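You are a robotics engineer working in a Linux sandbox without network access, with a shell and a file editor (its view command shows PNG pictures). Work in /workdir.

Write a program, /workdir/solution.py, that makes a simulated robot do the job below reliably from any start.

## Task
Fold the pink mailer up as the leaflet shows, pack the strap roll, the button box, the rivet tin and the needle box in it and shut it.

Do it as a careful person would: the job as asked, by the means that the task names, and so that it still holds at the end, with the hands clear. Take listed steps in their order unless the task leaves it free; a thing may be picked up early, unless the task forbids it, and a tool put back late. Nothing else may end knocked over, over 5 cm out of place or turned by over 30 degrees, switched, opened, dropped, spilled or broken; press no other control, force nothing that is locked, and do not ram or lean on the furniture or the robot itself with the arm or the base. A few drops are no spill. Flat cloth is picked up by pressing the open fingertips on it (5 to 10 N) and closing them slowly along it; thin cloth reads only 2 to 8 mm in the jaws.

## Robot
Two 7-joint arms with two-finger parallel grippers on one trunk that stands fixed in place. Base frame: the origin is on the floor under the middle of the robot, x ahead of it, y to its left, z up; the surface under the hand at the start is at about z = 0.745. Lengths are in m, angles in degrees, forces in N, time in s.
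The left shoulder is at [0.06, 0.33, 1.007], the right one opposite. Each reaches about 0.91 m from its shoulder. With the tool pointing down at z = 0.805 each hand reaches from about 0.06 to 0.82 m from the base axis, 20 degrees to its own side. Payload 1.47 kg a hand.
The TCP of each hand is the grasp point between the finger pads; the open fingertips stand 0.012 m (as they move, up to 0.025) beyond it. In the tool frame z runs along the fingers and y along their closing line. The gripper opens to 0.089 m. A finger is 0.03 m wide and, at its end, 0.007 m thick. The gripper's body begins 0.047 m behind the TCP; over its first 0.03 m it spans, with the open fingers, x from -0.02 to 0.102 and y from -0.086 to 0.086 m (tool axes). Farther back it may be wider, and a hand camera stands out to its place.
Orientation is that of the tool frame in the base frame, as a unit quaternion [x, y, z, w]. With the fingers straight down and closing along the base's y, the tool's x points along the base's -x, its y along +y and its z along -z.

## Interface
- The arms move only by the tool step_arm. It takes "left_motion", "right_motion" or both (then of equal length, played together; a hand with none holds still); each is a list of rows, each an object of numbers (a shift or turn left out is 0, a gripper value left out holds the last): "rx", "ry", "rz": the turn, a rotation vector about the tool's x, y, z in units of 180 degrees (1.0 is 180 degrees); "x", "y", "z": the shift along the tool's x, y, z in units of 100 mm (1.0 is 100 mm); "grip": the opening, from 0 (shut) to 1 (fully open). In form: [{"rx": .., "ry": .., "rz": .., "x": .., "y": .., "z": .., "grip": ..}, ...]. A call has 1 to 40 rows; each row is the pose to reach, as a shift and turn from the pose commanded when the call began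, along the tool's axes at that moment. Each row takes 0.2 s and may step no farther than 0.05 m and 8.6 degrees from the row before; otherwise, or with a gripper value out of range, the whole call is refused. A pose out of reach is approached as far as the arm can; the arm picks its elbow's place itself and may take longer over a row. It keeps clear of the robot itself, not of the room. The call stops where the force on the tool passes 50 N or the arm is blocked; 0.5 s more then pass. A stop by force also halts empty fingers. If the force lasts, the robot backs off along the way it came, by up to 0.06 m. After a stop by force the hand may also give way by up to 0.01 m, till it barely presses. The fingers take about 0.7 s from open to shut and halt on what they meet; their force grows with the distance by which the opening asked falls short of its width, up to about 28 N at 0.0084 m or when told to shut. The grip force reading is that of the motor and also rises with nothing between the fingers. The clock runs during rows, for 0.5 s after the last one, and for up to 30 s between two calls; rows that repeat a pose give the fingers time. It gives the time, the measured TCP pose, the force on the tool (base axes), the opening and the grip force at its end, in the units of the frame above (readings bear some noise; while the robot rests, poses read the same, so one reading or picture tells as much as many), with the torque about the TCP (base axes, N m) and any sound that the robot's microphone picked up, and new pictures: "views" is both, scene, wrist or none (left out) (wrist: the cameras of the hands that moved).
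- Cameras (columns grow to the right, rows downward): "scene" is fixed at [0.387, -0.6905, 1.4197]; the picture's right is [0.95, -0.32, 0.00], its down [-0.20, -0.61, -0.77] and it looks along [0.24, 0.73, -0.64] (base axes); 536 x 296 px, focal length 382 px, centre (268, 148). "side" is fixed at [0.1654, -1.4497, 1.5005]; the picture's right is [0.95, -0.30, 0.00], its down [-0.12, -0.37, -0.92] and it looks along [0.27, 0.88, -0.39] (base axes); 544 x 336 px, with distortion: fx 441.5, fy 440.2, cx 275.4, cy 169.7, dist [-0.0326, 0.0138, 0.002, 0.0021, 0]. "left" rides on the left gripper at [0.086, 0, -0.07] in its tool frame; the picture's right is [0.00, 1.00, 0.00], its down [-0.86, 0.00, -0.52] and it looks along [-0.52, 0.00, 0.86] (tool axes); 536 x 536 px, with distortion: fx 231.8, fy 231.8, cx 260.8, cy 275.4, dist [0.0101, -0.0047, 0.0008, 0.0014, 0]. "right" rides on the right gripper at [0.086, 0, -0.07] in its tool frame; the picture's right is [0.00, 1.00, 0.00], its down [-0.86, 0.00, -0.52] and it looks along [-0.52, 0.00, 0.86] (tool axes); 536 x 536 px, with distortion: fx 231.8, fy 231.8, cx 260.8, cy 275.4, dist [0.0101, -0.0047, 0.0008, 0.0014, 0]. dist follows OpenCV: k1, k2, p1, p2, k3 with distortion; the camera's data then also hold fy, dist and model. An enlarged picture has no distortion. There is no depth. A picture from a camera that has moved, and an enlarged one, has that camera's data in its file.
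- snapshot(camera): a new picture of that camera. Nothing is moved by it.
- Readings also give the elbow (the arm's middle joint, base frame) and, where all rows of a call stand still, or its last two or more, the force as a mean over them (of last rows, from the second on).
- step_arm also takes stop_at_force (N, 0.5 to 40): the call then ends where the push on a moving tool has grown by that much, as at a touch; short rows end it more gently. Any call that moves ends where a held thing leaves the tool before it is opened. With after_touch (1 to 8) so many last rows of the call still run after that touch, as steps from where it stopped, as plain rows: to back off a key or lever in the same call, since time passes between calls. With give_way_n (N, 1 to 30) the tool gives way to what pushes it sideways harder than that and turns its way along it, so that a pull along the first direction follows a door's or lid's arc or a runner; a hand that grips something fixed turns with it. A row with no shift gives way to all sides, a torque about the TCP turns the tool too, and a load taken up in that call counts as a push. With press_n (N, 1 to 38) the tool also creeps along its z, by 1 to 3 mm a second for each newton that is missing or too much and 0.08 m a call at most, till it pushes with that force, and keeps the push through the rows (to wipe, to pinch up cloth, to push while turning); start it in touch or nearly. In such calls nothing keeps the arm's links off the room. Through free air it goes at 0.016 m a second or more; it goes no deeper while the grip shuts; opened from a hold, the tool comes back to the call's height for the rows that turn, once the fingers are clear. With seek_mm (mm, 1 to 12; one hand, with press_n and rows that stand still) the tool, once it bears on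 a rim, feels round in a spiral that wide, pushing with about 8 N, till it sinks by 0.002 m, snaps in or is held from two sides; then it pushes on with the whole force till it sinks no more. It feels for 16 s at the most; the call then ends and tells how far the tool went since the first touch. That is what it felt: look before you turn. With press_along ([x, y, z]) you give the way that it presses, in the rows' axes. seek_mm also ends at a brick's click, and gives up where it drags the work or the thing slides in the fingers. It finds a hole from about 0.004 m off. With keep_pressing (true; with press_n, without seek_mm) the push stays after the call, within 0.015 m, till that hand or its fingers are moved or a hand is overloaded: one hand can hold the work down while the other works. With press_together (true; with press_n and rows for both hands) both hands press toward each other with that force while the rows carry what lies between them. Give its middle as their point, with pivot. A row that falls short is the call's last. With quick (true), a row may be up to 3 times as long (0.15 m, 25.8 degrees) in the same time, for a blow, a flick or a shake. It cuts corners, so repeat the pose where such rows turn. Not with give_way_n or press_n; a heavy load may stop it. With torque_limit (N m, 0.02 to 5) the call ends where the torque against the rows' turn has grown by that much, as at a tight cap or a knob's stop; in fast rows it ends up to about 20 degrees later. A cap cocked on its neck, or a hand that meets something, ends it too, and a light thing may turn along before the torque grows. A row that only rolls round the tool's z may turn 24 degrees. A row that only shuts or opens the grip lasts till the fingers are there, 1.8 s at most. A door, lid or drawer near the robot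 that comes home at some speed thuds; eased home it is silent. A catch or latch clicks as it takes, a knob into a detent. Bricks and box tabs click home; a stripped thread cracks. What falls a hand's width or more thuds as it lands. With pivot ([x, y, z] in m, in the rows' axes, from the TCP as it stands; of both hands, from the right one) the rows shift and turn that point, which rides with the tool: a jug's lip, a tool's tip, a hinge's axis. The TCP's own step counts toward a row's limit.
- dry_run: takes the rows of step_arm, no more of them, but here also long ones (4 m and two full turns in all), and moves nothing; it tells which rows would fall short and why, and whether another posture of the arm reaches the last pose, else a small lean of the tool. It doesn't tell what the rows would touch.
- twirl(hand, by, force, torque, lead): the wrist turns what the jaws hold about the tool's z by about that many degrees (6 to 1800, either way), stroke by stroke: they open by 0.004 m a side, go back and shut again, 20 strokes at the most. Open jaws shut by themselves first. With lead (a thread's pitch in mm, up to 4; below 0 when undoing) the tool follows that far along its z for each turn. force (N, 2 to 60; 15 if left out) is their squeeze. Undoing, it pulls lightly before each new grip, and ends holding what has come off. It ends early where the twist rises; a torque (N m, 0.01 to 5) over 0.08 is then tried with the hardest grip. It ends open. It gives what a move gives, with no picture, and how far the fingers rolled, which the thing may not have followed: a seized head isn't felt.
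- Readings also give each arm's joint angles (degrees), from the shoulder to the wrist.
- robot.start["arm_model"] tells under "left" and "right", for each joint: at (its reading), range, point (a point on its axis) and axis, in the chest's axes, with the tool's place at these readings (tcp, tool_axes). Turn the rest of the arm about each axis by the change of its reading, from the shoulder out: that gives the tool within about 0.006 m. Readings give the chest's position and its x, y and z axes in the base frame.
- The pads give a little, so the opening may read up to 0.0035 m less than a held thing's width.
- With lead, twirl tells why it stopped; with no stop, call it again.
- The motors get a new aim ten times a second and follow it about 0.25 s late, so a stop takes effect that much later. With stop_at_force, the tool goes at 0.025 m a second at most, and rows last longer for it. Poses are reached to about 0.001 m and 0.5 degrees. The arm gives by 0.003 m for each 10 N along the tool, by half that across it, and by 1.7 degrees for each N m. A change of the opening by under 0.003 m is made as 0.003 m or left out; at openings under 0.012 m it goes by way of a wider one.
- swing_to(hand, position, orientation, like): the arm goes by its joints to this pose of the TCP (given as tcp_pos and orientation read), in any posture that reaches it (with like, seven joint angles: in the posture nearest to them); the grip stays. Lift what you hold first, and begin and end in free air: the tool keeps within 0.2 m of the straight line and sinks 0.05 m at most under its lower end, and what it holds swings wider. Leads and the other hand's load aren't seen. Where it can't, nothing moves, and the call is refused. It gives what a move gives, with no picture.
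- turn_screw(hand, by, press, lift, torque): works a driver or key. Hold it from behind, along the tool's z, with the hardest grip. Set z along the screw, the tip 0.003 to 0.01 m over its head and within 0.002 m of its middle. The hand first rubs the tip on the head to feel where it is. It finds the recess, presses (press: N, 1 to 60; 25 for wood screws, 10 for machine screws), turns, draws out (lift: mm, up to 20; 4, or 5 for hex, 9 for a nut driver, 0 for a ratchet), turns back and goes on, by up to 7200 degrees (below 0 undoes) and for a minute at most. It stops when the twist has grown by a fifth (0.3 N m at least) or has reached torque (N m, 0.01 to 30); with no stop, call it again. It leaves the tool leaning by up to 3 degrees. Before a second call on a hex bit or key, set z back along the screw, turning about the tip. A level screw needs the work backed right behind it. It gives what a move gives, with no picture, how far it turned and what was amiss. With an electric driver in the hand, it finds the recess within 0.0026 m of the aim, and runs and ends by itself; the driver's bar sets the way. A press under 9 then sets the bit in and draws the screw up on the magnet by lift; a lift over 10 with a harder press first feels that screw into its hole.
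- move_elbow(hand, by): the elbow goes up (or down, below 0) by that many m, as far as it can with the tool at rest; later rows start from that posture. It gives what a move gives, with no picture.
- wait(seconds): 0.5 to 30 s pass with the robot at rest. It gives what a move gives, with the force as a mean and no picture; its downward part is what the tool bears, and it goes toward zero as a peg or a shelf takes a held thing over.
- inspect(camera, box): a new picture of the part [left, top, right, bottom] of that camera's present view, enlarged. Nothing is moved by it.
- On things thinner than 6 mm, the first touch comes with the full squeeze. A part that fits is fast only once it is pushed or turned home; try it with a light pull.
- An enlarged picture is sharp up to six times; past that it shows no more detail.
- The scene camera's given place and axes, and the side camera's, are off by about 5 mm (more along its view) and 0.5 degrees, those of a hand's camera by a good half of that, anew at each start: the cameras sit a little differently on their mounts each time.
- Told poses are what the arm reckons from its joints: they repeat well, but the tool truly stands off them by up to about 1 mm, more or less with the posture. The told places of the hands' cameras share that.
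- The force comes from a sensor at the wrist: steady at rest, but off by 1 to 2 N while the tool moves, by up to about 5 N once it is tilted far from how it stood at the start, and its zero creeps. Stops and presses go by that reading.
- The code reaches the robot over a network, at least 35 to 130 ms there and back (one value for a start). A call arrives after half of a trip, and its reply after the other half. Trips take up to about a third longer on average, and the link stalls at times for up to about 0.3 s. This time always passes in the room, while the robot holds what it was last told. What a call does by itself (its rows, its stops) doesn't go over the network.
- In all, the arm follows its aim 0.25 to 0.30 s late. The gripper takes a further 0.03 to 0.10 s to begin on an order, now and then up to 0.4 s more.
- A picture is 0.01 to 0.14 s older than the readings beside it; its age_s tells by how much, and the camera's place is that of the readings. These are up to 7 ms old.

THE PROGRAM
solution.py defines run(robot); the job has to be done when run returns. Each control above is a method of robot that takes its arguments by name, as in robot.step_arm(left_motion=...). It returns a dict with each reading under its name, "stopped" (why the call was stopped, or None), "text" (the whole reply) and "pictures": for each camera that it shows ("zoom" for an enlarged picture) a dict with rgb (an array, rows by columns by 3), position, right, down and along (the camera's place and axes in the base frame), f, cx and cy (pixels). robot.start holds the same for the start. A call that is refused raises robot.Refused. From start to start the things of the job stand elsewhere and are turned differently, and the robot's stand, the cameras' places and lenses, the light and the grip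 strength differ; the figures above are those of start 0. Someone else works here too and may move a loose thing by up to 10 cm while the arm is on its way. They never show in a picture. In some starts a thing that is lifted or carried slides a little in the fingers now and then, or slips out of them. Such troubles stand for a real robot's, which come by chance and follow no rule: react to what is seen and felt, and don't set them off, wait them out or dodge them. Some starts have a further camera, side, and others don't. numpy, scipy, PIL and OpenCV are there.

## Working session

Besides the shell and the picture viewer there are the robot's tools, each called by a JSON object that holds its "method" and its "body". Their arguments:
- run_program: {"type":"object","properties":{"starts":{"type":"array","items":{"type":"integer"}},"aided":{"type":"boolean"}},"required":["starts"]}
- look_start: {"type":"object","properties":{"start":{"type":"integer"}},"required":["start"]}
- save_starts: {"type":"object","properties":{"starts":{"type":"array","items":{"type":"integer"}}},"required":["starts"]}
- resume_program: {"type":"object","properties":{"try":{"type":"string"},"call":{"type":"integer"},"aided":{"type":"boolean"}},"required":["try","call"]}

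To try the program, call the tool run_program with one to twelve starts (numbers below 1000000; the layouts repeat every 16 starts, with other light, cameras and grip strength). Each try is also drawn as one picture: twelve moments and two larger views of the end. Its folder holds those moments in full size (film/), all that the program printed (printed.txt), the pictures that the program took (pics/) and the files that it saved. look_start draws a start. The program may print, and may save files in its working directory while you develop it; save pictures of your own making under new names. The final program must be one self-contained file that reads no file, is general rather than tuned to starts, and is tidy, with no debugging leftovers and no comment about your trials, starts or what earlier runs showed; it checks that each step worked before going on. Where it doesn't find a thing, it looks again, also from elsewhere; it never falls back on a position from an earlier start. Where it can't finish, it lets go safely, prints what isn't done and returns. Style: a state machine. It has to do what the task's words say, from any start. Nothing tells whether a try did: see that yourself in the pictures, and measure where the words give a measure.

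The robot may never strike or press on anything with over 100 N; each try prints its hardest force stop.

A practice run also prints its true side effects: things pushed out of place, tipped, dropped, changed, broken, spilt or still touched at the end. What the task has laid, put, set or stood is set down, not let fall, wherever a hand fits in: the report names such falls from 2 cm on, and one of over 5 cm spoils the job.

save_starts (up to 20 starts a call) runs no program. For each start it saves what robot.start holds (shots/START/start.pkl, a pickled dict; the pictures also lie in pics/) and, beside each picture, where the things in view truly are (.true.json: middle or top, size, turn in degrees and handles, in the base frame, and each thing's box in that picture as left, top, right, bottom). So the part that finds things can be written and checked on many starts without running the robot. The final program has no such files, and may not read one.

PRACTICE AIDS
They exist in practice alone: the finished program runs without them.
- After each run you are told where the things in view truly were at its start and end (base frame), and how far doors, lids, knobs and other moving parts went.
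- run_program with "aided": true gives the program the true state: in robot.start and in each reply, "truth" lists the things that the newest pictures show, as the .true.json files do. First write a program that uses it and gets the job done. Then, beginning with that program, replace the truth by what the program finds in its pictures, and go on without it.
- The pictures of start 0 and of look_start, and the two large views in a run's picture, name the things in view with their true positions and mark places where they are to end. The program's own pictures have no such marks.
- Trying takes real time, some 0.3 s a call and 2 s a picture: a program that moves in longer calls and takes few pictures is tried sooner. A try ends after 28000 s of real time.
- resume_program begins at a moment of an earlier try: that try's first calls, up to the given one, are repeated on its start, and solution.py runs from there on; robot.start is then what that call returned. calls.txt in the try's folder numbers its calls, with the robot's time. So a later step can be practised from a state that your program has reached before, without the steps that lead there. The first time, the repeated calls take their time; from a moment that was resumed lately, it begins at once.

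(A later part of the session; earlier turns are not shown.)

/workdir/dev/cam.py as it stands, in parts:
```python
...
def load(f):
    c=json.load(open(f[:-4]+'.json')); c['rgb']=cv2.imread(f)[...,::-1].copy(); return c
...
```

```bash
cd /workdir; cat dev/kin.py; cat dev/cam.py; cat dev/mont.py; cat solution.py
```

```text
import numpy as np,pickle
from scipy.spatial.transform import Rotation as Rot
M=pickle.load(open('/workdir/shots/0/start.pkl','rb'))['arm_model']
CH=np.array([0,0,1.007])
def rod(a,t):
    K=np.array([[0,-a[2],a[1]],[a[2],0,-a[0]],[-a[1],a[0],0]]); return np.eye(3)+np.sin(t)*K+(1-np.cos(t))*K@K
class Kin:
    def __init__(s,h):
        m=M[h]; s.q0=np.radians(m['at']); s.P=np.array(m['point'])+CH; s.A=np.array(m['axis']); s.A/=np.linalg.norm(s.A,axis=1)[:,None]
        s.t=np.array(m['tcp'])+CH; s.R=Rot.from_matrix(np.array(m['tool_axes']).T).as_matrix(); s.lim=np.radians(m['range'])
    def fk(s,q):
        R=np.eye(3);t=np.zeros(3);P=[];A=[]
        for i in range(7):
            p=R@s.P[i]+t;a=R@s.A[i];P.append(p);A.append(a)
            r=rod(a,q[i]-s.q0[i]);R=r@R;t=r@(t-p)+p
        return R@s.t+t,R@s.R,np.array(P),np.array(A)
    def ik(s,p,R,q,n=60,up=.02):
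        q=q.copy()
        for k in range(n):
            t,r,P,A=s.fk(q)
            e=np.r_[p-t,.25*Rot.from_matrix(R@r.T).as_rotvec()]
            J=np.vstack([np.cross(A,t-P).T,.25*A.T])
            if np.linalg.norm(e)<2e-4 and k>2:break
            Ji=J.T@np.linalg.inv(J@J.T+1e-4*np.eye(6))
            g=np.zeros(7);g[:3]=np.cross(A[:3],P[3]-P[:3])[:,2]*up*10
            g+=np.clip(s.lim[:,0]+.25-q,0,1)*.3-np.clip(q-s.lim[:,1]+.25,0,1)*.3
            dq=Ji@e+(np.eye(7)-Ji@J)@g*(k<n-10)
            q=np.clip(q+dq*min(1,.2/max(1e-9,abs(dq).max())),s.lim[:,0]+.03,s.lim[:,1]-.03)
        return q,np.linalg.norm(e)
    def caps(s,q):
        t,R,P,A=s.fk(q)
        return [(P[1],P[2],.06),(P[2],P[3],.06),(P[3],P[4]-A[4]*np.sign(A[4]@(P[4]-P[3]))*.25,.055),(P[4]-A[4]*np.sign(A[4]@(P[4]-P[3]))*.25,P[4],.048),(P[4],t-R[:,2]*.24,.05),(t-R[:,2]*.24,t-R[:,2]*.13,.045),
          (t+R@[0,.022,-.08],t+R@[0,.022,-.13],.037),(t+R@[0,-.022,-.08],t+R@[0,-.022,-.13],.037),(t+R@[0,0,-.04],t+R@[0,0,.01],.018),(t+R@[.09,0,-.079],t+R@[.04,0,-.115],.018)]
def segd(a,b,c,d):
    t=np.linspace(0,1,9)[:,None]
    return np.linalg.norm((a+(b-a)*t)[:,None]-(c+(d-c)*t)[None],axis=2).min()
K={h:Kin(h) for h in('left','right')}
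def gap(ql,qr):
    return min((segd(a,b,c,d)-r-s,i,j) for i,(a,b,r) in enumerate(K['left'].caps(ql)) for j,(c,d,s) in enumerate(K['right'].caps(qr)))
def orient(z,x):
    z=np.array(z,float);z/=np.linalg.norm(z);x=np.array(x,float);x-=z*(x@z);x/=np.linalg.norm(x);return np.column_stack([x,np.cross(z,x),z])
import cv2,json,numpy as np
def load(f):
    c=json.load(open(f[:-4]+'.json')); c['rgb']=cv2.imread(f)[...,::-1].copy(); return c
def project(c,P):
    d=np.asarray(P,float)-np.array(c['position'])
    z=d@np.array(c['along']); x=d@np.array(c['right'])/z; y=d@np.array(c['down'])/z
    k1,k2,p1,p2,k3=c.get('dist') or [0]*5
    r=x*x+y*y; k=1+k1*r+k2*r*r+k3*r**3
    u=x*k+2*p1*x*y+p2*(r+2*x*x); v=y*k+p1*(r+2*y*y)+2*p2*x*y
    return np.stack([c['f']*u+c['cx'],c.get('fy',c['f'])*v+c['cy']],-1)
def ray(c,px):
    K=np.array([[c['f'],0,c['cx']],[0,c.get('fy',c['f']),c['cy']],[0,0,1.]])
    n=cv2.undistortPoints(np.asarray(px,float).reshape(-1,1,2),K,np.array(c.get('dist') or [0]*5,float)).reshape(-1,2)
    return n[:,:1]*np.array(c['right'])+n[:,1:]*np.array(c['down'])+np.array(c['along'])
def onplane(c,px,z):
    d=ray(c,px); p=np.array(c['position']); return p+d*((z-p[2])/d[:,2:])
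import sys,cv2,numpy as np
# mont.py cols width [r] files...
a=sys.argv[1:]; c=int(a[0]); w=int(a[1]); a=a[2:]
rot=a[0]=='r'
if rot:a=a[1:]
ims=[]
for f in a:
    i=cv2.imread(f)
    if rot:i=i[::-1,::-1].copy()
    i=cv2.resize(i,(w,int(i.shape[0]*w/i.shape[1])),interpolation=cv2.INTER_CUBIC if w>i.shape[1] else cv2.INTER_AREA)
    cv2.putText(i,f.split('/')[-1][:-4],(3,14),0,.5,(0,255,255),1); ims.append(i)
rows=[]
for k in range(0,len(ims),c):
    r=ims[k:k+c]; h=max(i.shape[0] for i in r)
    o=np.zeros((h,w*c,3),np.uint8)
    for j,i in enumerate(r):o[:i.shape[0],j*w:(j+1)*w]=i
    rows.append(o)
cv2.imwrite('/tmp/m.png',np.vstack(rows))
import numpy as np, cv2, json, pickle
from scipy.spatial.transform import Rotation as Rot, Slerp

def Rz(a): return Rot.from_euler('z',a,degrees=True).as_matrix()
def Ry(a): return Rot.from_euler('y',a,degrees=True).as_matrix()
def Rx(a): return Rot.from_euler('x',a,degrees=True).as_matrix()
DOWN=np.diag([-1.,1.,-1.])
class Arms:
    def __init__(s,robot):
        s.r=robot; s.last=robot.start
        s.p={h:np.array(robot.start[h+'_tcp_pos'],float) for h in('left','right')}
        s.R={h:Rot.from_quat(robot.start[h+'_orientation']).as_matrix() for h in('left','right')}
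    def rows(s,h,poses):
        out=[]
        for p,R,g in poses:
            d=s.R[h].T@(p-s.p[h])*10; v=Rot.from_matrix(s.R[h].T@R).as_rotvec()/np.pi
            r=dict(x=d[0],y=d[1],z=d[2],rx=v[0],ry=v[1],rz=v[2])
            if g is not None:r['grip']=g
            out.append({k:float(x) for k,x in r.items()})
        return out
    def line(s,h,p,R,g=None,step=.04):
        p=np.array(p,float)
        a=np.degrees(Rot.from_matrix(s.R[h].T@R).magnitude())
        n=int(max(1,np.ceil(np.linalg.norm(p-s.p[h])/step),np.ceil(a/8)))
        sl=Slerp([0,1],Rot.from_matrix([s.R[h],R]))
        return [(s.p[h]+(p-s.p[h])*t,sl(t).as_matrix(),g) for t in np.arange(1,n+1)/n]
    def go(s,h,p,R,g=None,step=.04,**k):
        ps=s.line(h,p,R,g,step)
        for i in range(0,len(ps),40):
            c=ps[i:i+40]
            s.last=s.r.step_arm(**{h+'_motion':s.rows(h,c)},**k)
            s.p[h],s.R[h]=c[-1][:2]
            if s.last['stopped'] or 'out of reach' in s.last['text']:
                if 'as was asked' not in (s.last['stopped'] or ''): print('SHORT',s.last['stopped'],[l for l in s.last['text'].split('\n') if 'reach' in l])
                s.p[h]=np.array(s.last[h+'_tcp_pos']);s.R[h]=Rot.from_quat(s.last[h+'_orientation']).as_matrix()
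                break
        return s.last
def T(r):
    return {t['name'].replace('pink mailer','').strip():t for t in r.get('truth',[])}
def ang(r,tag=''):
    t=T(r)
    s=' '.join(''.join(w[0] for w in n.split())+'=%.0f'%x['now'] for n,x in sorted(t.items()) if 'now' in x and abs(x['now'])>.5)
    b=t.get('')
    print(tag,'|',s,'|',b and (b['centre'],b['yaw'],b['tilt']),'R',r['right_tcp_pos'],r['right_contact_force'],'L',r['left_tcp_pos'],r['left_contact_force'],(r['stopped'] or '')[:20],r.get('sound',''))
def play(A,h,ps,**k):
    for i in range(0,len(ps),40):
        c=ps[i:i+40]
        A.last=r=A.r.step_arm(**{h+'_motion':A.rows(h,c)},**k)
        A.p[h],A.R[h]=c[-1][:2]
        if r['stopped'] or 'out of reach' in r['text']:
            print('SHORT',r['stopped'],[l for l in r['text'].split('\n') if 'reach' in l])
            A.p[h]=np.array(r[h+'_tcp_pos']);A.R[h]=Rot.from_quat(r[h+'_orientation']).as_matrix()
            break
    return r
def run(robot):
    A=Arms(robot)
    A.go('left',A.p['left']+[0,0,.1],A.R['left'])
    r=A.go('left',[.45,.35,.95],A.R['left'],views='scene')
    C=np.array([*T(r)['']['centre'][:2],.745])
    def pose(p,R,off): return C+(np.array(p)-R@np.array(off))/1000
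    v=-40
    def e(t): return np.array([-np.cos(np.radians(t)),0,np.sin(np.radians(t))])
    H=np.array([-61.5,v,1.3]); d=25
    def RT(t): return Ry(t-90)@Rz(-90)@DOWN
    def fork(t,tt,extra=0,d=d):
        w=2.6/np.cos(np.radians(tt-t))+d*np.tan(np.radians(tt-t))+extra
        return pose(H+62.5*e(t),RT(tt),(0,-w/2+1.3+extra/2,24.5-d)),RT(tt),(w/88.8 if w>3 else 0)
    p,R,g=fork(0,45,12)
    A.go('right',p+[-.04,0,.08],R,g)
    A.go('right',p+[-.04,0,0],R,g)
    r=A.go('right',p,R,g,step=.01,views='wrist'); ang(r)
    r=play(A,'right',[fork(t,45) for t in range(0,46,5)],views='both'); ang(r)
    cur=45
    def show(r,t): print(t,T(r)['front wall']['now'],r['right_contact_force'],r['right_torque'],T(r)['']['centre'],T(r)['']['tilt'],r['right_width'])
    def arc(a0,a1): return play(A,'right',[fork(a,a) for a in np.linspace(a0,a1,int(abs(a1-a0)/5)+2)[1:]])
    for top,hold in ((120,0),(120,5),(120,10),(120,30),(120,60),(120,120),(135,0),(135,30)):
        r=arc(cur,top); show(r,top)
        [robot.wait(seconds=min(hold,30)) for _ in range((hold+29)//30)]
        cur=top-25
        show(arc(top,cur),'back')
        r=A.go('right',*fork(cur,cur)[:2],.9); show(r,'open')
        r=robot.wait(seconds=1)
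        C[:2]=T(r)['']['centre'][:2]
        cur=max(40,T(r)['front wall']['now']); 
        A.go('right',*fork(cur,cur)[:2],step=.005);A.go('right',*fork(cur,cur)); A.go('right',*fork(cur,cur))
```

View /workdir/start0/pics/000_scene.png

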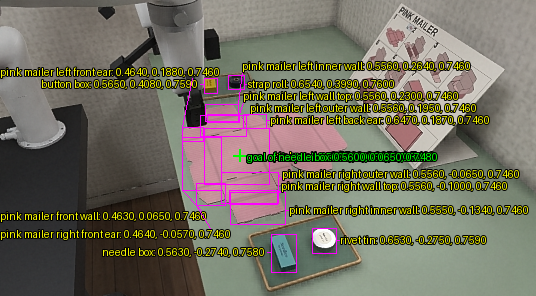

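```bash
cd /workdir; python3 -c "
import json
t=json.load(open('shots/0/pics/000_scene.true.json'))
for x in (t if isinstance(t,list) else t.get('things',t)): print(x)
"; ls shots/0/pics runs/014_start0 runs/010_start0; cat runs/010_start0/calls.txt | head -20
```

```text
{'name': 'pink mailer', 'centre': [0.556, 0.065, 0.746], 'size': [0.196, 0.123, 0.003], 'yaw': -90.0, 'tilt': 0, 'foot_top_z': [0.745, 0.748], 'box': [204, 128, 269, 184]}
{'name': 'strap roll', 'centre': [0.654, 0.399, 0.76], 'size': [0.052, 0.052, 0.02], 'yaw': -93.0, 'tilt': 0, 'foot_top_z': [0.75, 0.77], 'box': [228, 75, 244, 89]}
{'name': 'pink mailer inside', 'top': [0.56, 0.065, 0.748], 'size': [0.152, 0.096], 'yaw': -90.0}
{'name': 'button box', 'centre': [0.565, 0.408, 0.759], 'size': [0.06, 0.04, 0.018], 'yaw': -99.0, 'tilt': 0, 'foot_top_z': [0.75, 0.768], 'box': [204, 78, 217, 93]}
{'name': 'rivet tin', 'centre': [0.653, -0.275, 0.759], 'size': [0.05, 0.05, 0.018], 'yaw': -88.0, 'tilt': 0, 'foot_top_z': [0.75, 0.768], 'box': [312, 228, 336, 253]}
{'name': 'needle box', 'centre': [0.563, -0.274, 0.758], 'size': [0.075, 0.03, 0.017], 'yaw': -93.0, 'tilt': 0, 'foot_top_z': [0.75, 0.767], 'box': [271, 234, 296, 272]}
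{'name': 'pink mailer left front ear', 'centre': [0.464, 0.188, 0.746], 'handles': [[0.468, 0.21, 0.746]], 'moves': 'turns', 'axis': [1.0, 0.0, 0.0], 'pivot': [0.462, 0.16, 0.746], 'now': -0.0, 'shut_open': [90.0, 0.0], 'box': [182, 127, 203, 141]}
{'name': 'pink mailer front wall', 'centre': [0.463, 0.065, 0.746], 'moves': 'turns', 'axis': [0.0, 1.0, 0.0], 'pivot': [0.494, 0.065, 0.746], 'now': 0.0, 'shut_open': [90.0, 0.0], 'box': [182, 137, 221, 190]}
{'name': 'pink mailer left outer wall', 'centre': [0.556, 0.195, 0.746], 'moves': 'turns', 'axis': [1.0, 0.0, 0.0], 'pivot': [0.556, 0.163, 0.746], 'now': 0.0, 'shut_open': [90.0, 0.0], 'box': [200, 115, 246, 136]}
{'name': 'pink mailer left wall top', 'centre': [0.556, 0.23, 0.746], 'moves': 'turns', 'axis': [1.0, 0.0, 0.0], 'pivot': [0.556, 0.226, 0.746], 'now': 0.0, 'shut_open': [90.0, 0.0], 'box': [207, 114, 239, 122]}
{'name': 'pink mailer right front ear', 'centre': [0.464, -0.057, 0.746], 'handles': [[0.468, -0.079, 0.746]], 'moves': 'turns', 'axis': [-1.0, 0.0, 0.0], 'pivot': [0.462, -0.03, 0.746], 'now': -0.0, 'shut_open': [90.0, 0.0], 'box': [196, 183, 225, 205]}
{'name': 'pink mailer left inner wall', 'centre': [0.556, 0.264, 0.746], 'handles': [[0.556, 0.288, 0.746]], 'moves': 'turns', 'axis': [1.0, 0.0, 0.0], 'pivot': [0.556, 0.233, 0.746], 'now': 0.0, 'shut_open': [90.0, 0.0], 'box': [205, 104, 238, 121]}
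{'name': 'pink mailer right inner wall', 'centre': [0.555, -0.134, 0.746], 'handles': [[0.555, -0.157, 0.746]], 'moves': 'turns', 'axis': [-1.0, 0.0, 0.0], 'pivot': [0.556, -0.103, 0.746], 'now': 0.0, 'shut_open': [90.0, 0.0], 'box': [230, 192, 285, 224]}
{'name': 'pink mailer right wall top', 'centre': [0.556, -0.1, 0.746], 'moves': 'turns', 'axis': [-1.0, 0.0, 0.0], 'pivot': [0.556, -0.096, 0.746], 'now': 0.0, 'shut_open': [90.0, 0.0], 'box': [229, 190, 277, 204]}
{'name': 'pink mailer right outer wall', 'centre': [0.556, -0.065, 0.746], 'moves': 'turns', 'axis': [-1.0, 0.0, 0.0], 'pivot': [0.556, -0.033, 0.746], 'now': 0.0, 'shut_open': [90.0, 0.0], 'box': [221, 172, 278, 203]}
{'name': 'pink mailer left back ear', 'centre': [0.647, 0.187, 0.746], 'handles': [[0.643, 0.209, 0.746]], 'moves': 'turns', 'axis': [1.0, 0.0, 0.0], 'pivot': [0.649, 0.16, 0.746], 'now': 0.0, 'shut_open': [90.0, 0.0], 'box': [243, 114, 266, 128]}
runs/010_start0:
calls.txt
film
film.png
pics
printed.txt
solution.py

runs/014_start0:
calls.txt
film
film.png
pics
printed.txt
solution.py

shots/0/pics:
000_left.json
000_left.png
000_left.true.json
000_right.json
000_right.png
000_right.true.json
000_scene.json
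000_scene.png
000_scene.true.json
000_side.json
000_side.png
000_side.true.json
1 3.0 s step_arm
2 4.2 s step_arm
3 6.7 s step_arm
4 8.2 s step_arm
5 10.8 s step_arm
6 13.4 s step_arm
7 16.0 s step_arm
8 16.8 s step_arm
9 18.9 s step_arm
10 21.4 s step_arm
11 23.0 s step_arm
12 26.1 s step_arm
13 27.5 s step_arm
14 28.2 s step_arm
15 29.6 s step_arm
16 30.7 s wait
17 31.9 s step_arm
18 32.9 s wait
19 34.1 s step_arm
20 35.1 s wait
```

```bash
cd /workdir; ls runs/002_start0/pics runs/003_start0/pics runs/004_start0/pics runs/010_start0/pics runs/011_start0/pics runs/012_start0/pics runs/013_start0/pics | grep -v json; tail -30 runs/010_start0/solution.py; cat runs/010_start0/printed.txt
```

```text
runs/002_start0/pics:
000_left.png
000_right.png
000_scene.png
000_side.png
002_right.png
002_scene.png
003_zoom.png
004_right.png
004_scene.png
005_zoom.png
006_right.png
006_scene.png
007_zoom.png
008_right.png
008_scene.png
009_zoom.png
010_right.png
010_scene.png
011_zoom.png
012_right.png
012_scene.png
013_zoom.png
014_zoom.png

runs/003_start0/pics:
010_right.png
010_scene.png
011_zoom.png
012_zoom.png
013_zoom.png
014_zoom.png
015_zoom.png
016_zoom.png
017_right.png
018_right.png
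019_zoom.png
020_right.png
022_zoom.png

runs/004_start0/pics:
000_left.png
000_right.png
000_scene.png
000_side.png
002_left.png
006_zoom.png
009_zoom.png
012_zoom.png
016_zoom.png
020_zoom.png
023_zoom.png
027_zoom.png
030_zoom.png

runs/010_start0/pics:
000_left.png
000_right.png
000_scene.png
000_side.png
018_right.png
018_scene.png
146_zoom.png
147_right.png

runs/011_start0/pics:
013_scene.png
016_right.png
018_right.png
018_scene.png
062_zoom.png

runs/012_start0/pics:
014_scene.png
017_right.png
019_right.png
019_scene.png

runs/013_start0/pics:
014_scene.png
017_right.png
019_right.png
019_scene.png
    k=dict(press_along=list(RL.T@[0,0,-1.]))
    r=robot.step_arm(left_motion=[{}]*5,press_n=15,**k); ang(r)
    for i in range(3):
        d=(.48-T(r)['']['centre'][0])*1000
        r=robot.step_arm(left_motion=[dict(zip('xyz',map(float,RL.T@np.array([d,0,0])*(i+1)/10/100))) for i in range(10)],press_n=15,**k); ang(r,r['left_tcp_pos'])
    A.p['left']=np.array(r['left_tcp_pos'])
    r=A.go('left',A.p['left']+[0,0,.02],RL); ang(r)
    C[:2]=T(r)['']['centre'][:2]
    RL=Rx(-25)@Rz(90)@DOWN
    k=dict(press_along=list(RL.T@[0,0,-1.]))
    tip('left',[15,70,15],RL,.5,(-15,0,24))
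    r=tip('left',[15,70,-5],RL,.5,(-15,0,24),step=.002,stop_at_force=3); ang(r)
    r=robot.step_arm(left_motion=[{}]*5,press_n=15,keep_pressing=True,**k); ang(r)
    RR=Ry(-40)@Rz(-90)@DOWN
    off=(0,7,24)
    v=-60
    tip('right',[-150,v,100],RR,0,off)
    tip('right',[-150,v,-12],RR,0,off)
    r=tip('right',[-112,v,-12],RR,0,off,views='both'); ang(r)
    def pol(t,r=50): return [-61.5-r*np.cos(np.radians(t)),v,1.3+r*np.sin(np.radians(t))]
    cur=-10
    for top in (30,60,90,120):
        for t in range(cur+10,top+1,10):
            r=tip('right',pol(t),RR,0,off,step=.004); r=robot.wait(seconds=.5); print(t,T(r)['front wall']['now'],r['right_mean force'],T(r)['']['centre'],T(r)['']['tilt'])
        for t in range(top-10,max(-1,top-71),-10):
            r=tip('right',pol(t),RR,0,off,step=.004); r=robot.wait(seconds=.5); print(t,T(r)['front wall']['now'],r['right_mean force'],T(r)['']['centre'],T(r)['']['tilt'])
            cur=t
        r=robot.wait(seconds=10); ang(r,'wait')
    robot.inspect(camera='scene',box=[130,80,330,230])
    robot.snapshot(camera='right')
 |  | ([0.556, 0.065, 0.746], -90.0, 0) R [0.442, -0.138, 1.0578] [-0.2, -0.1, 0.0] L [-0.2, 0.0, 0.6] stopped in row 10 (l 
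 |  | ([0.556, 0.065, 0.746], -90.0, 0) R [0.4417, -0.138, 1.058] [-0.1, 0.0, 0.0] L [-4.9, 1.9, 15.2]  
[0.4925, 0.0641, 0.7687] |  | ([0.519, 0.064, 0.746], -89.0, 0) R [0.4419, -0.138, 1.0578] [0.0, -0.2, 0.2] L [4.8, 0.7, 14.2]  
[0.452, 0.0638, 0.7685] |  | ([0.492, 0.063, 0.746], -89.0, 0) R [0.4419, -0.138, 1.0578] [-0.1, -0.3, -0.1] L [3.5, 0.3, 14.5]  
[0.4416, 0.0637, 0.7684] |  | ([0.485, 0.062, 0.746], -89.0, 0) R [0.4419, -0.1381, 1.0579] [0.1, -0.1, 0.0] L [5.2, 1.1, 15.4]  
SHORT stopped in row 1 (left hand): the held thing left the tool; the commanded pose is now the measured one []
 |  | ([0.482, 0.063, 0.747], -89.0, 0) R [0.4421, -0.1381, 1.0578] [-0.1, -0.3, -0.1] L [-0.5, -0.2, 0.5] stopped in row 1 (le 
 |  | ([0.482, 0.063, 0.746], -89.0, 0) R [0.442, -0.138, 1.0578] [0.1, 0.0, 0.3] L [0.1, 0.4, 0.6] stopped in row 9 (le 
 |  | ([0.482, 0.063, 0.746], -89.0, 0) R [0.4417, -0.1381, 1.0579] [-0.1, -0.1, 0.4] L [-4.2, 1.2, 14.6]  
 | fw=2 | ([0.486, 0.063, 0.746], -88.0, 0) R [0.3475, 0.0022, 0.7463] [-3.2, -1.2, -0.5] L [-1.7, 0.9, 13.4]  
0 12.9 [-2.11, -1.99, -3.5] [0.486, 0.063, 0.747] 0
10 16.8 [-1.61, -0.75, -3.78] [0.487, 0.063, 0.75] 2
20 23.2 [-1.35, -1.21, -3.44] [0.487, 0.063, 0.75] 2
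30 29.7 [-1.71, -0.68, -3.52] [0.488, 0.062, 0.751] 3
20 25.9 [-2.66, -1.71, -1.68] [0.488, 0.062, 0.746] 0
10 19.0 [-2.92, -1.37, -0.64] [0.488, 0.062, 0.746] 0
0 13.0 [-0.26, -0.29, -0.03] [0.488, 0.062, 0.746] 0
wait | fw=13 lbe=1 lfe=1 llw=1 low=1 | ([0.488, 0.062, 0.746], -87.0, 0) R [0.3491, 0.0032, 0.7607] [-0.2, -0.3, -0.1] L [-0.7, -0.1, 13.8]  
10 18.7 [-1.81, -0.22, -1.49] [0.488, 0.062, 0.746] 0
20 19.0 [-0.97, -0.24, -1.03] [0.488, 0.062, 0.746] 0
30 25.9 [-2.48, -1.43, -2.76] [0.489, 0.062, 0.746] 0
40 32.8 [-2.82, -1.56, -2.65] [0.489, 0.062, 0.746] 0
50 39.7 [-4.5, -2.09, -1.6] [0.49, 0.062, 0.746] 0
60 47.6 [-5.62, -3.57, 0.52] [0.491, 0.062, 0.746] 0
50 40.8 [-1.7, -2.28, -1.48] [0.491, 0.062, 0.746] 0
40 32.7 [-1.37, -1.1, -1.23] [0.491, 0.063, 0.746] 0
30 22.2 [-0.04, -0.5, 0.02] [0.491, 0.063, 0.746] 0
20 18.1 [0.22, -0.5, -0.04] [0.491, 0.063, 0.746] 0
10 18.1 [-0.21, -0.54, -0.21] [0.491, 0.063, 0.746] 0
0 18.1 [-0.05, -0.19, 0.39] [0.491, 0.063, 0.746] 0
wait | fw=18 lbe=1 lfe=1 llw=1 low=1 | ([0.491, 0.063, 0.746], -86.0, 0) R [0.3494, 0.0028, 0.7604] [0.0, -0.1, 0.6] L [0.5, -0.3, 14.8]  
10 18.1 [0.0, -0.19, 0.17] [0.491, 0.063, 0.746] 0
20 18.1 [-0.09, -0.22, -0.05] [0.491, 0.063, 0.746] 0
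30 21.2 [-0.41, -0.54, 0.34] [0.491, 0.063, 0.746] 0
40 21.3 [-0.24, 0.02, -0.08] [0.491, 0.063, 0.746] 0
50 21.3 [-0.17, 0.1, -0.04] [0.491, 0.063, 0.746] 0
60 21.3 [-0.1, -0.16, 0.03] [0.491, 0.063, 0.746] 0
70 21.3 [-0.12, -0.03, 0.1] [0.491, 0.063, 0.746] 0
80 21.3 [0.13, -0.21, -0.04] [0.491, 0.063, 0.746] 0
90 21.3 [-0.28, -0.27, 0.12] [0.491, 0.063, 0.746] 0
80 21.3 [0.15, 0.0, 0.36] [0.491, 0.063, 0.746] 0
70 21.3 [0.03, -0.18, 0.34] [0.491, 0.063, 0.746] 0
60 21.3 [-0.45, -0.24, 0.15] [0.491, 0.063, 0.746] 0
50 21.3 [-0.15, -0.16, 0.22] [0.491, 0.063, 0.746] 0
40 21.3 [-0.25, -0.22, 0.07] [0.491, 0.063, 0.746] 0
30 19.5 [-0.24, -0.3, 0.57] [0.491, 0.063, 0.746] 0
20 16.2 [-0.11, -0.25, 0.27] [0.491, 0.063, 0.746] 0
wait | fw=16 lbe=1 lfe=1 llw=1 low=1 | ([0.491, 0.063, 0.746], -86.0, 0) R [0.3521, 0.0025, 0.7779] [-0.2, -0.2, 0.3] L [0.6, 0.0, 14.7]  
30 16.4 [-0.02, -0.45, 0.05] [0.491, 0.063, 0.746] 0
40 16.4 [-0.44, -0.54, 0.0] [0.491, 0.063, 0.746] 0
50 16.4 [-0.13, -0.33, 0.02] [0.491, 0.063, 0.746] 0
60 16.4 [-0.29, -0.42, 0.11] [0.491, 0.063, 0.746] 0
70 16.4 [-0.16, -0.28, -0.15] [0.491, 0.063, 0.746] 0
80 16.4 [-0.15, -0.18, 0.25] [0.491, 0.063, 0.746] 0
90 16.4 [-0.06, -0.4, -0.01] [0.491, 0.063, 0.746] 0
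100 16.4 [-0.1, -0.1, -0.05] [0.491, 0.063, 0.746] 0
110 16.4 [-0.19, -0.42, 0.2] [0.491, 0.063, 0.746] 0
120 16.4 [-0.27, -0.39, -0.4] [0.491, 0.063, 0.746] 0
110 16.4 [-0.16, -0.08, -0.02] [0.491, 0.063, 0.746] 0
100 16.4 [-0.19, -0.09, -0.19] [0.491, 0.063, 0.746] 0
90 16.4 [0.01, -0.18, -0.11] [0.491, 0.063, 0.746] 0
80 16.4 [-0.16, -0.31, 0.1] [0.491, 0.063, 0.746] 0
70 16.4 [-0.2, -0.05, 0.0] [0.491, 0.063, 0.746] 0
60 16.4 [-0.07, 0.15, 0.15] [0.491, 0.063, 0.746] 0
50 16.4 [-0.03, -0.22, -0.18] [0.491, 0.063, 0.746] 0
wait | fw=16 lbe=1 lfe=1 llw=1 low=1 | ([0.491, 0.063, 0.746], -86.0, 0) R [0.3671, 0.0028, 0.7989] [-0.1, -0.3, -0.2] L [0.1, 0.2, 14.8]  
```

```bash
cd /workdir; python3 dev/mont.py 3 520 runs/002_start0/pics/003_zoom.png runs/002_start0/pics/005_zoom.png runs/002_start0/pics/013_zoom.png runs/002_start0/pics/014_zoom.png runs/003_start0/pics/011_zoom.png runs/003_start0/pics/010_right.png; cp /tmp/m.png /tmp/m1.png; python3 dev/mont.py 3 520 runs/003_start0/pics/01[2-6]_zoom.png runs/003_start0/pics/017_right.png
```

```text
(no output)
```

View /tmp/m1.png

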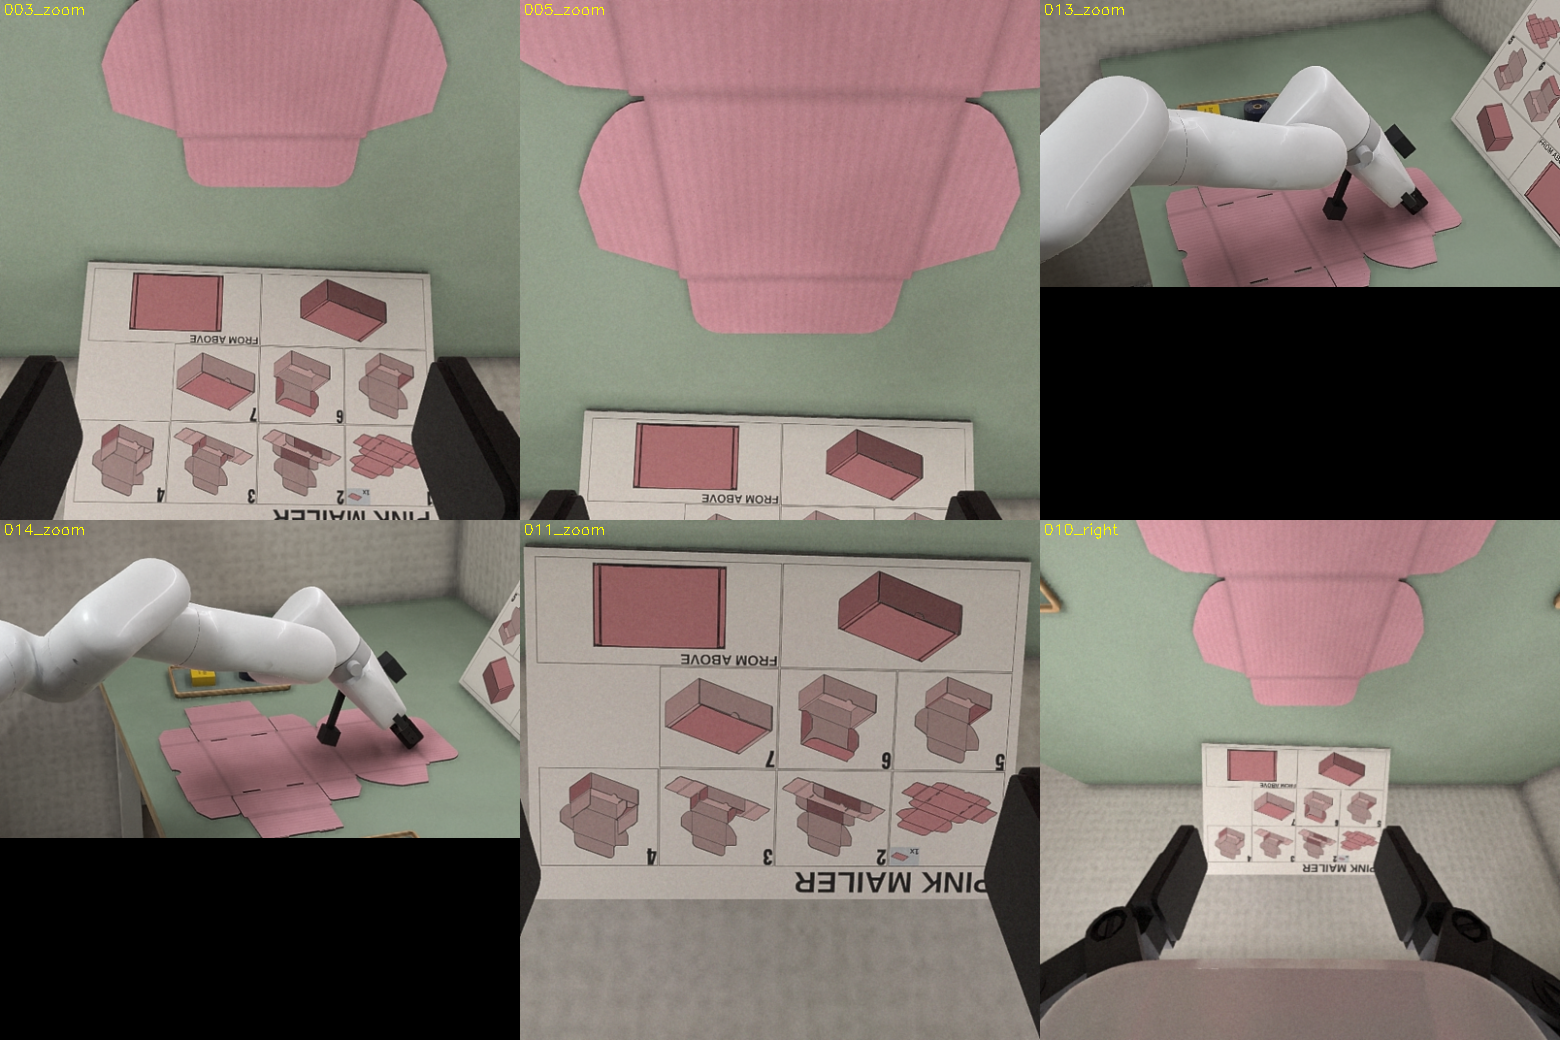

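View /tmp/m.png

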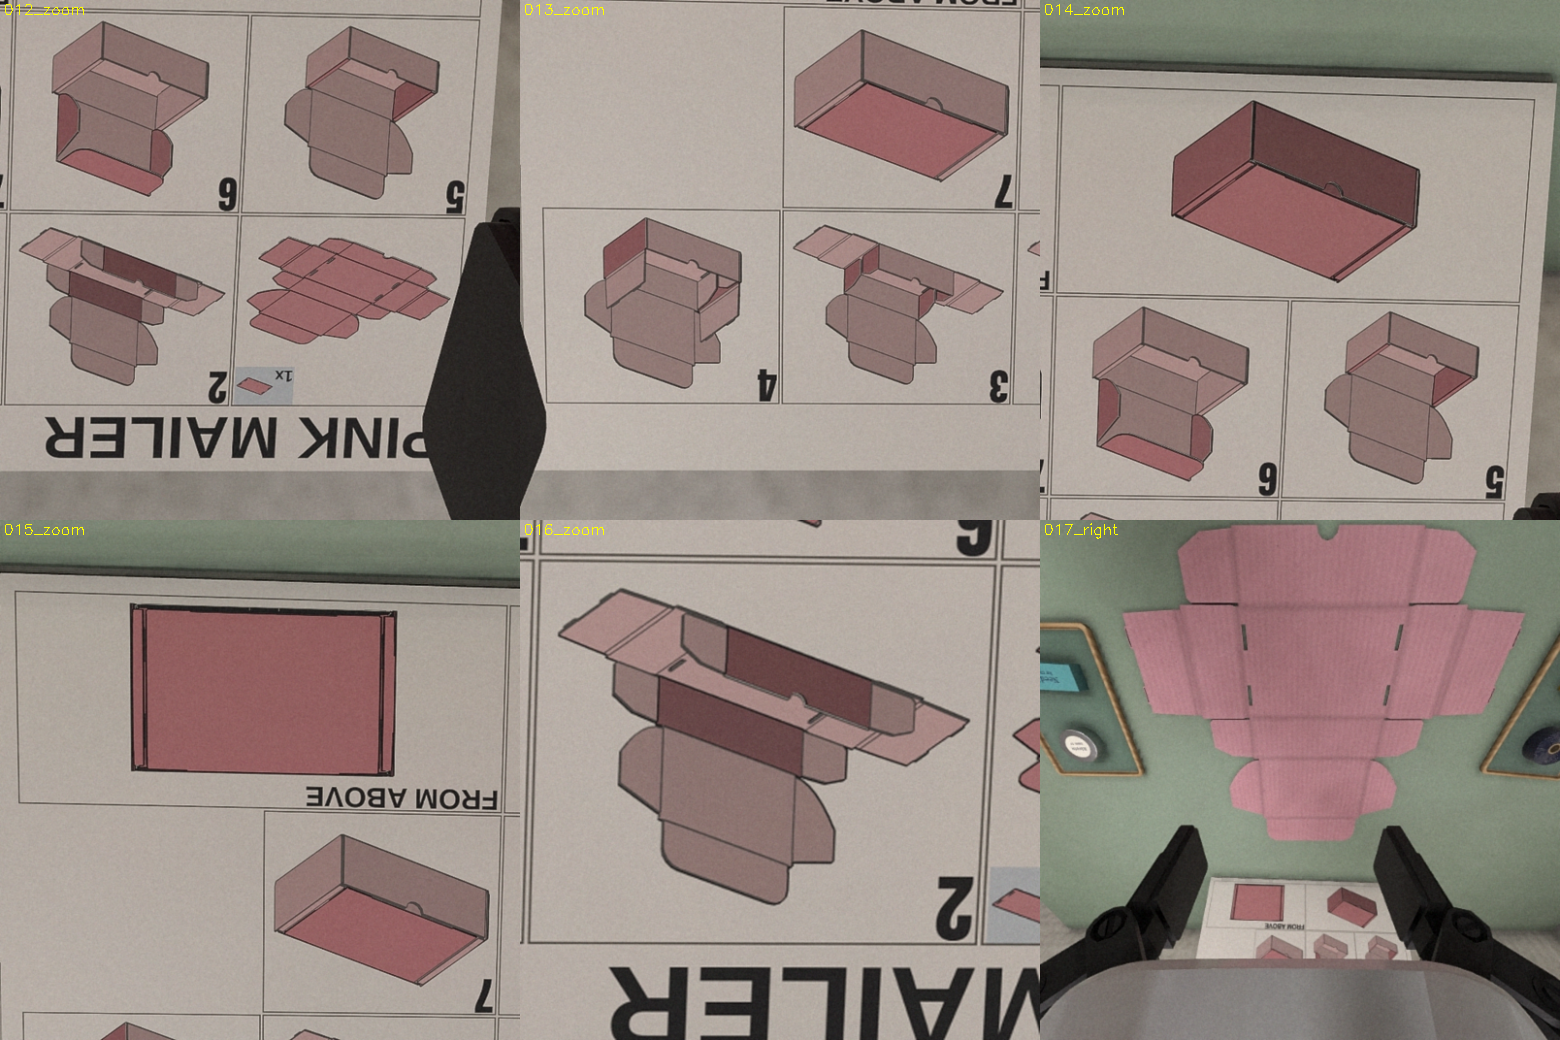

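```bash
cd /workdir; python3 -c "
import json,glob,pickle,numpy as np
for s in range(16):
    T={}
    for f in glob.glob('shots/%d/pics/*.true.json'%s):
        t=json.load(open(f))
        for x in (t if isinstance(t,list) else t.get('things',t)): T[x['name']]=x
    if s==0: print(list(T))
    st=pickle.load(open('shots/%d/start.pkl'%s,'rb'))
    o='%2d '%s
    for n in T:
        if n=='pink mailer' or ('mailer' not in n): o+=' | %s %s %d'%(n[:6],T[n]['centre'][:2] if 'centre' in T[n] else '',T[n].get('yaw',0))
    print(o); print('     L',st['left_tcp_pos'],'R',st['right_tcp_pos'], 'side' in st['pictures'])
"; python3 -c "
import pickle
m=pickle.load(open('/workdir/shots/0/start.pkl','rb'))['arm_model']
print(m)"
```

```text
['pink mailer', 'strap roll', 'pink mailer inside', 'button box', 'rivet tin', 'needle box', 'pink mailer left front ear', 'pink mailer front wall', 'pink mailer left outer wall', 'pink mailer left wall top', 'pink mailer right front ear', 'pink mailer left inner wall', 'pink mailer right inner wall', 'pink mailer right wall top', 'pink mailer right outer wall', 'pink mailer left back ear']
 0  | pink m [0.556, 0.065] -90 | strap  [0.654, 0.399] -93 | button [0.565, 0.408] -99 | rivet  [0.653, -0.275] -88 | needle [0.563, -0.274] -93
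     L [0.4199, 0.1927, 1.0314] R [0.4421, -0.138, 1.0578] True
 1  | pink m [0.422, 0.03] -85 | strap  [0.502, 0.355] -93 | button [0.412, 0.365] -99 | rivet  [0.503, -0.32] -67 | needle [0.418, -0.35] -73 | notion [0.461, -0.335] -70
     L [0.4143, 0.2061, 1.0718] R [0.4515, -0.188, 0.9916] True
 2  | pink m [0.436, 0.052] -107 | strap  [0.542, 0.392] -82 | button [0.452, 0.384] -88 | rivet  [0.551, -0.307] -69 | needle [0.466, -0.335] -75 | trim t [0.497, 0.388] -85
     L [0.4598, 0.2719, 1.0236] R [0.4311, -0.1684, 0.9994] True
 3  | pink m [0.449, -0.065] -57 | strap  [0.55, 0.288] -72 | button [0.463, 0.264] -77 | rivet  [0.552, -0.401] -74 | needle [0.464, -0.421] -80 | trim t [0.507, 0.276] -74
     L [0.4346, 0.1614, 1.0222] R [0.3788, -0.2662, 1.0875] True
 4  | pink m [0.556, -0.031] -85 | strap  [0.663, 0.293] -91 | button [0.573, 0.298] -96 | rivet  [0.657, -0.366] -65 | needle [0.573, -0.4] -71 | notion [0.615, -0.383] -68
     L [0.2872, 0.5161, 1.0133] R [0.4165, -0.2033, 1.0704] True
 5  | pink m [0.588, 0.014] -92 | strap  [0.653, 0.358] -108 | button [0.569, 0.39] -113 | rivet  [0.634, -0.345] -98 | needle [0.546, -0.328] -104 | notion [0.59, -0.337] -101
     L [0.345, 0.6115, 1.0338] R [0.4369, -0.1522, 0.9979] True
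 6  | pink m [0.579, -0.148] -99 | strap  [0.643, 0.185] -94 | button [0.554, 0.195] -100 | rivet  [0.635, -0.505] -113 | needle [0.555, -0.466] -119 | trim t [0.598, 0.19] -97
     L [0.453, 0.0978, 1.0096] R [0.4235, -0.2744, 1.027] True
 7  | pink m [0.524, -0.024] -80 | strap  [0.604, 0.308] -96 | button [0.515, 0.322] -102 | rivet  [0.606, -0.345] -84 | needle [0.516, -0.351] -89 | trim t [0.56, 0.315] -99
     L [0.4294, 0.1734, 1.0025] R [0.4204, -0.1949, 1.0713] True
 8  | pink m [0.445, -0.045] -104 | strap  [0.545, 0.335] -70 | button [0.459, 0.308] -75 | rivet  [0.562, -0.34] -78 | needle [0.474, -0.355] -83 | notion [0.518, -0.348] -80
     L [0.3673, 0.1361, 1.0837] R [0.4404, -0.2533, 1.0768] True
 9  | pink m [0.522, 0.032] -119 | strap  [0.614, 0.369] -83 | button [0.525, 0.363] -88 | rivet  [0.596, -0.335] -94 | needle [0.507, -0.325] -99
     L [0.4521, 0.2035, 1.0413] R [0.4216, -0.1918, 1.0509] True
10  | pink m [0.395, 0.012] -97 | strap  [0.51, 0.338] -92 | button [0.421, 0.345] -97 | rivet  [0.495, -0.32] -92 | needle [0.406, -0.312] -97 | notion [0.45, -0.316] -95
     L [0.3702, 0.1266, 1.0756] R [0.4238, -0.1854, 1.0159] True
11  | pink m [0.476, -0.126] -111 | strap  [0.541, 0.231] -88 | button [0.451, 0.232] -93 | rivet  [0.566, -0.48] -77 | needle [0.478, -0.497] -82
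     L [0.3833, 0.0832, 1.0733] R [0.3838, -0.2582, 1.0736] True
12  | pink m [0.487, 0.047] -76 | strap  [0.541, 0.429] -83 | button [0.451, 0.422] -88 | rivet  [0.551, -0.266] -74 | needle [0.463, -0.287] -80 | notion [0.507, -0.277] -77
     L [0.4541, 0.2805, 1.0201] R [0.4505, -0.1049, 0.9778] True
13  | pink m [0.485, -0.081] -71 | strap  [0.596, 0.268] -99 | button [0.508, 0.286] -104 | rivet  [0.603, -0.405] -77 | needle [0.515, -0.422] -82 | trim t [0.552, 0.277] -102
     L [0.441, 0.1416, 0.988] R [0.4608, -0.2585, 0.9982] True
14  | pink m [0.564, 0.084] -67 | strap  [0.64, 0.409] -82 | button [0.55, 0.4] -87 | rivet  [0.636, -0.301] -104 | needle [0.549, -0.275] -109 | trim t [0.595, 0.405] -85
     L [0.429, 0.2869, 1.0054] R [0.4407, -0.141, 1.0306] True
15  | pink m [0.553, 0.03] -82 | strap  [0.673, 0.367] -111 | button [0.591, 0.404] -116 | rivet  [0.658, -0.337] -89 | needle [0.568, -0.335] -94
     L [0.4089, 0.2167, 1.057] R [0.3771, -0.1055, 1.0779] True
{'left': {'at': [71.76, -25.66, -42.3, 123.94, -17.4, 76.39, -143.34], 'range': [[-175.0, 175.0], [-116.0, 118.0], [-175.0, 175.0], [-3.0, 181.0], [-175.0, 175.0], [-95.0, 178.0], [-175.0, 175.0]], 'point': [[0.06, 0.33, 0.0], [0.06, 0.33, 0.0], [0.0203, 0.4505, 0.2641], [0.0648, 0.4283, 0.2809], [0.3596, 0.2378, 0.2713], [0.3596, 0.2378, 0.2713], [0.4204, 0.1925, 0.1742]], 'axis': [[0.0, 0.0, -1.0], [0.9498, 0.313, 0.0], [0.1355, -0.4112, -0.9014], [0.5125, 0.8077, -0.2914], [-0.7791, 0.5801, 0.2376], [0.5971, 0.8022, -0.0009], [0.0024, -0.0006, 1.0]], 'slides': [False, False, False, False, False, False, False], 'tcp': [0.42, 0.1926, 0.0244], 'tool_axes': [[-1.0, 0.0, 0.0024], [0.0, 1.0, 0.0006], [-0.0024, 0.0006, -1.0]]}, 'right': {'at': [83.4, -16.67, -49.47, 112.56, -12.84, 78.74, -142.3], 'range':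 [[-175.0, 175.0], [-116.0, 118.0], [-175.0, 175.0], [-3.0, 181.0], [-175.0, 175.0], [-95.0, 178.0], [-175.0, 175.0]], 'point': [[0.06, -0.33, 0.0], [0.06, -0.33, 0.0], [0.0503, -0.4135, 0.2807], [0.0937, -0.3856, 0.2905], [0.3817, -0.1848, 0.2976], [0.3817, -0.1848, 0.2976], [0.4418, -0.1383, 0.2006]], 'axis': [[0.0, 0.0, 1.0], [-0.9934, 0.1149, 0.0], [-0.033, -0.2849, 0.958], [-0.5619, 0.798, 0.218], [0.7759, 0.5998, -0.1955], [-0.6116, 0.7912, 0.0], [-0.0002, -0.0001, -1.0]], 'slides': [False, False, False, False, False, False, False], 'tcp': [0.4418, -0.1383, 0.0508], 'tool_axes': [[-1.0, 0.0, 0.0002], [0.0, 1.0, -0.0001], [-0.0002, -0.0001, -1.0]]}}
```

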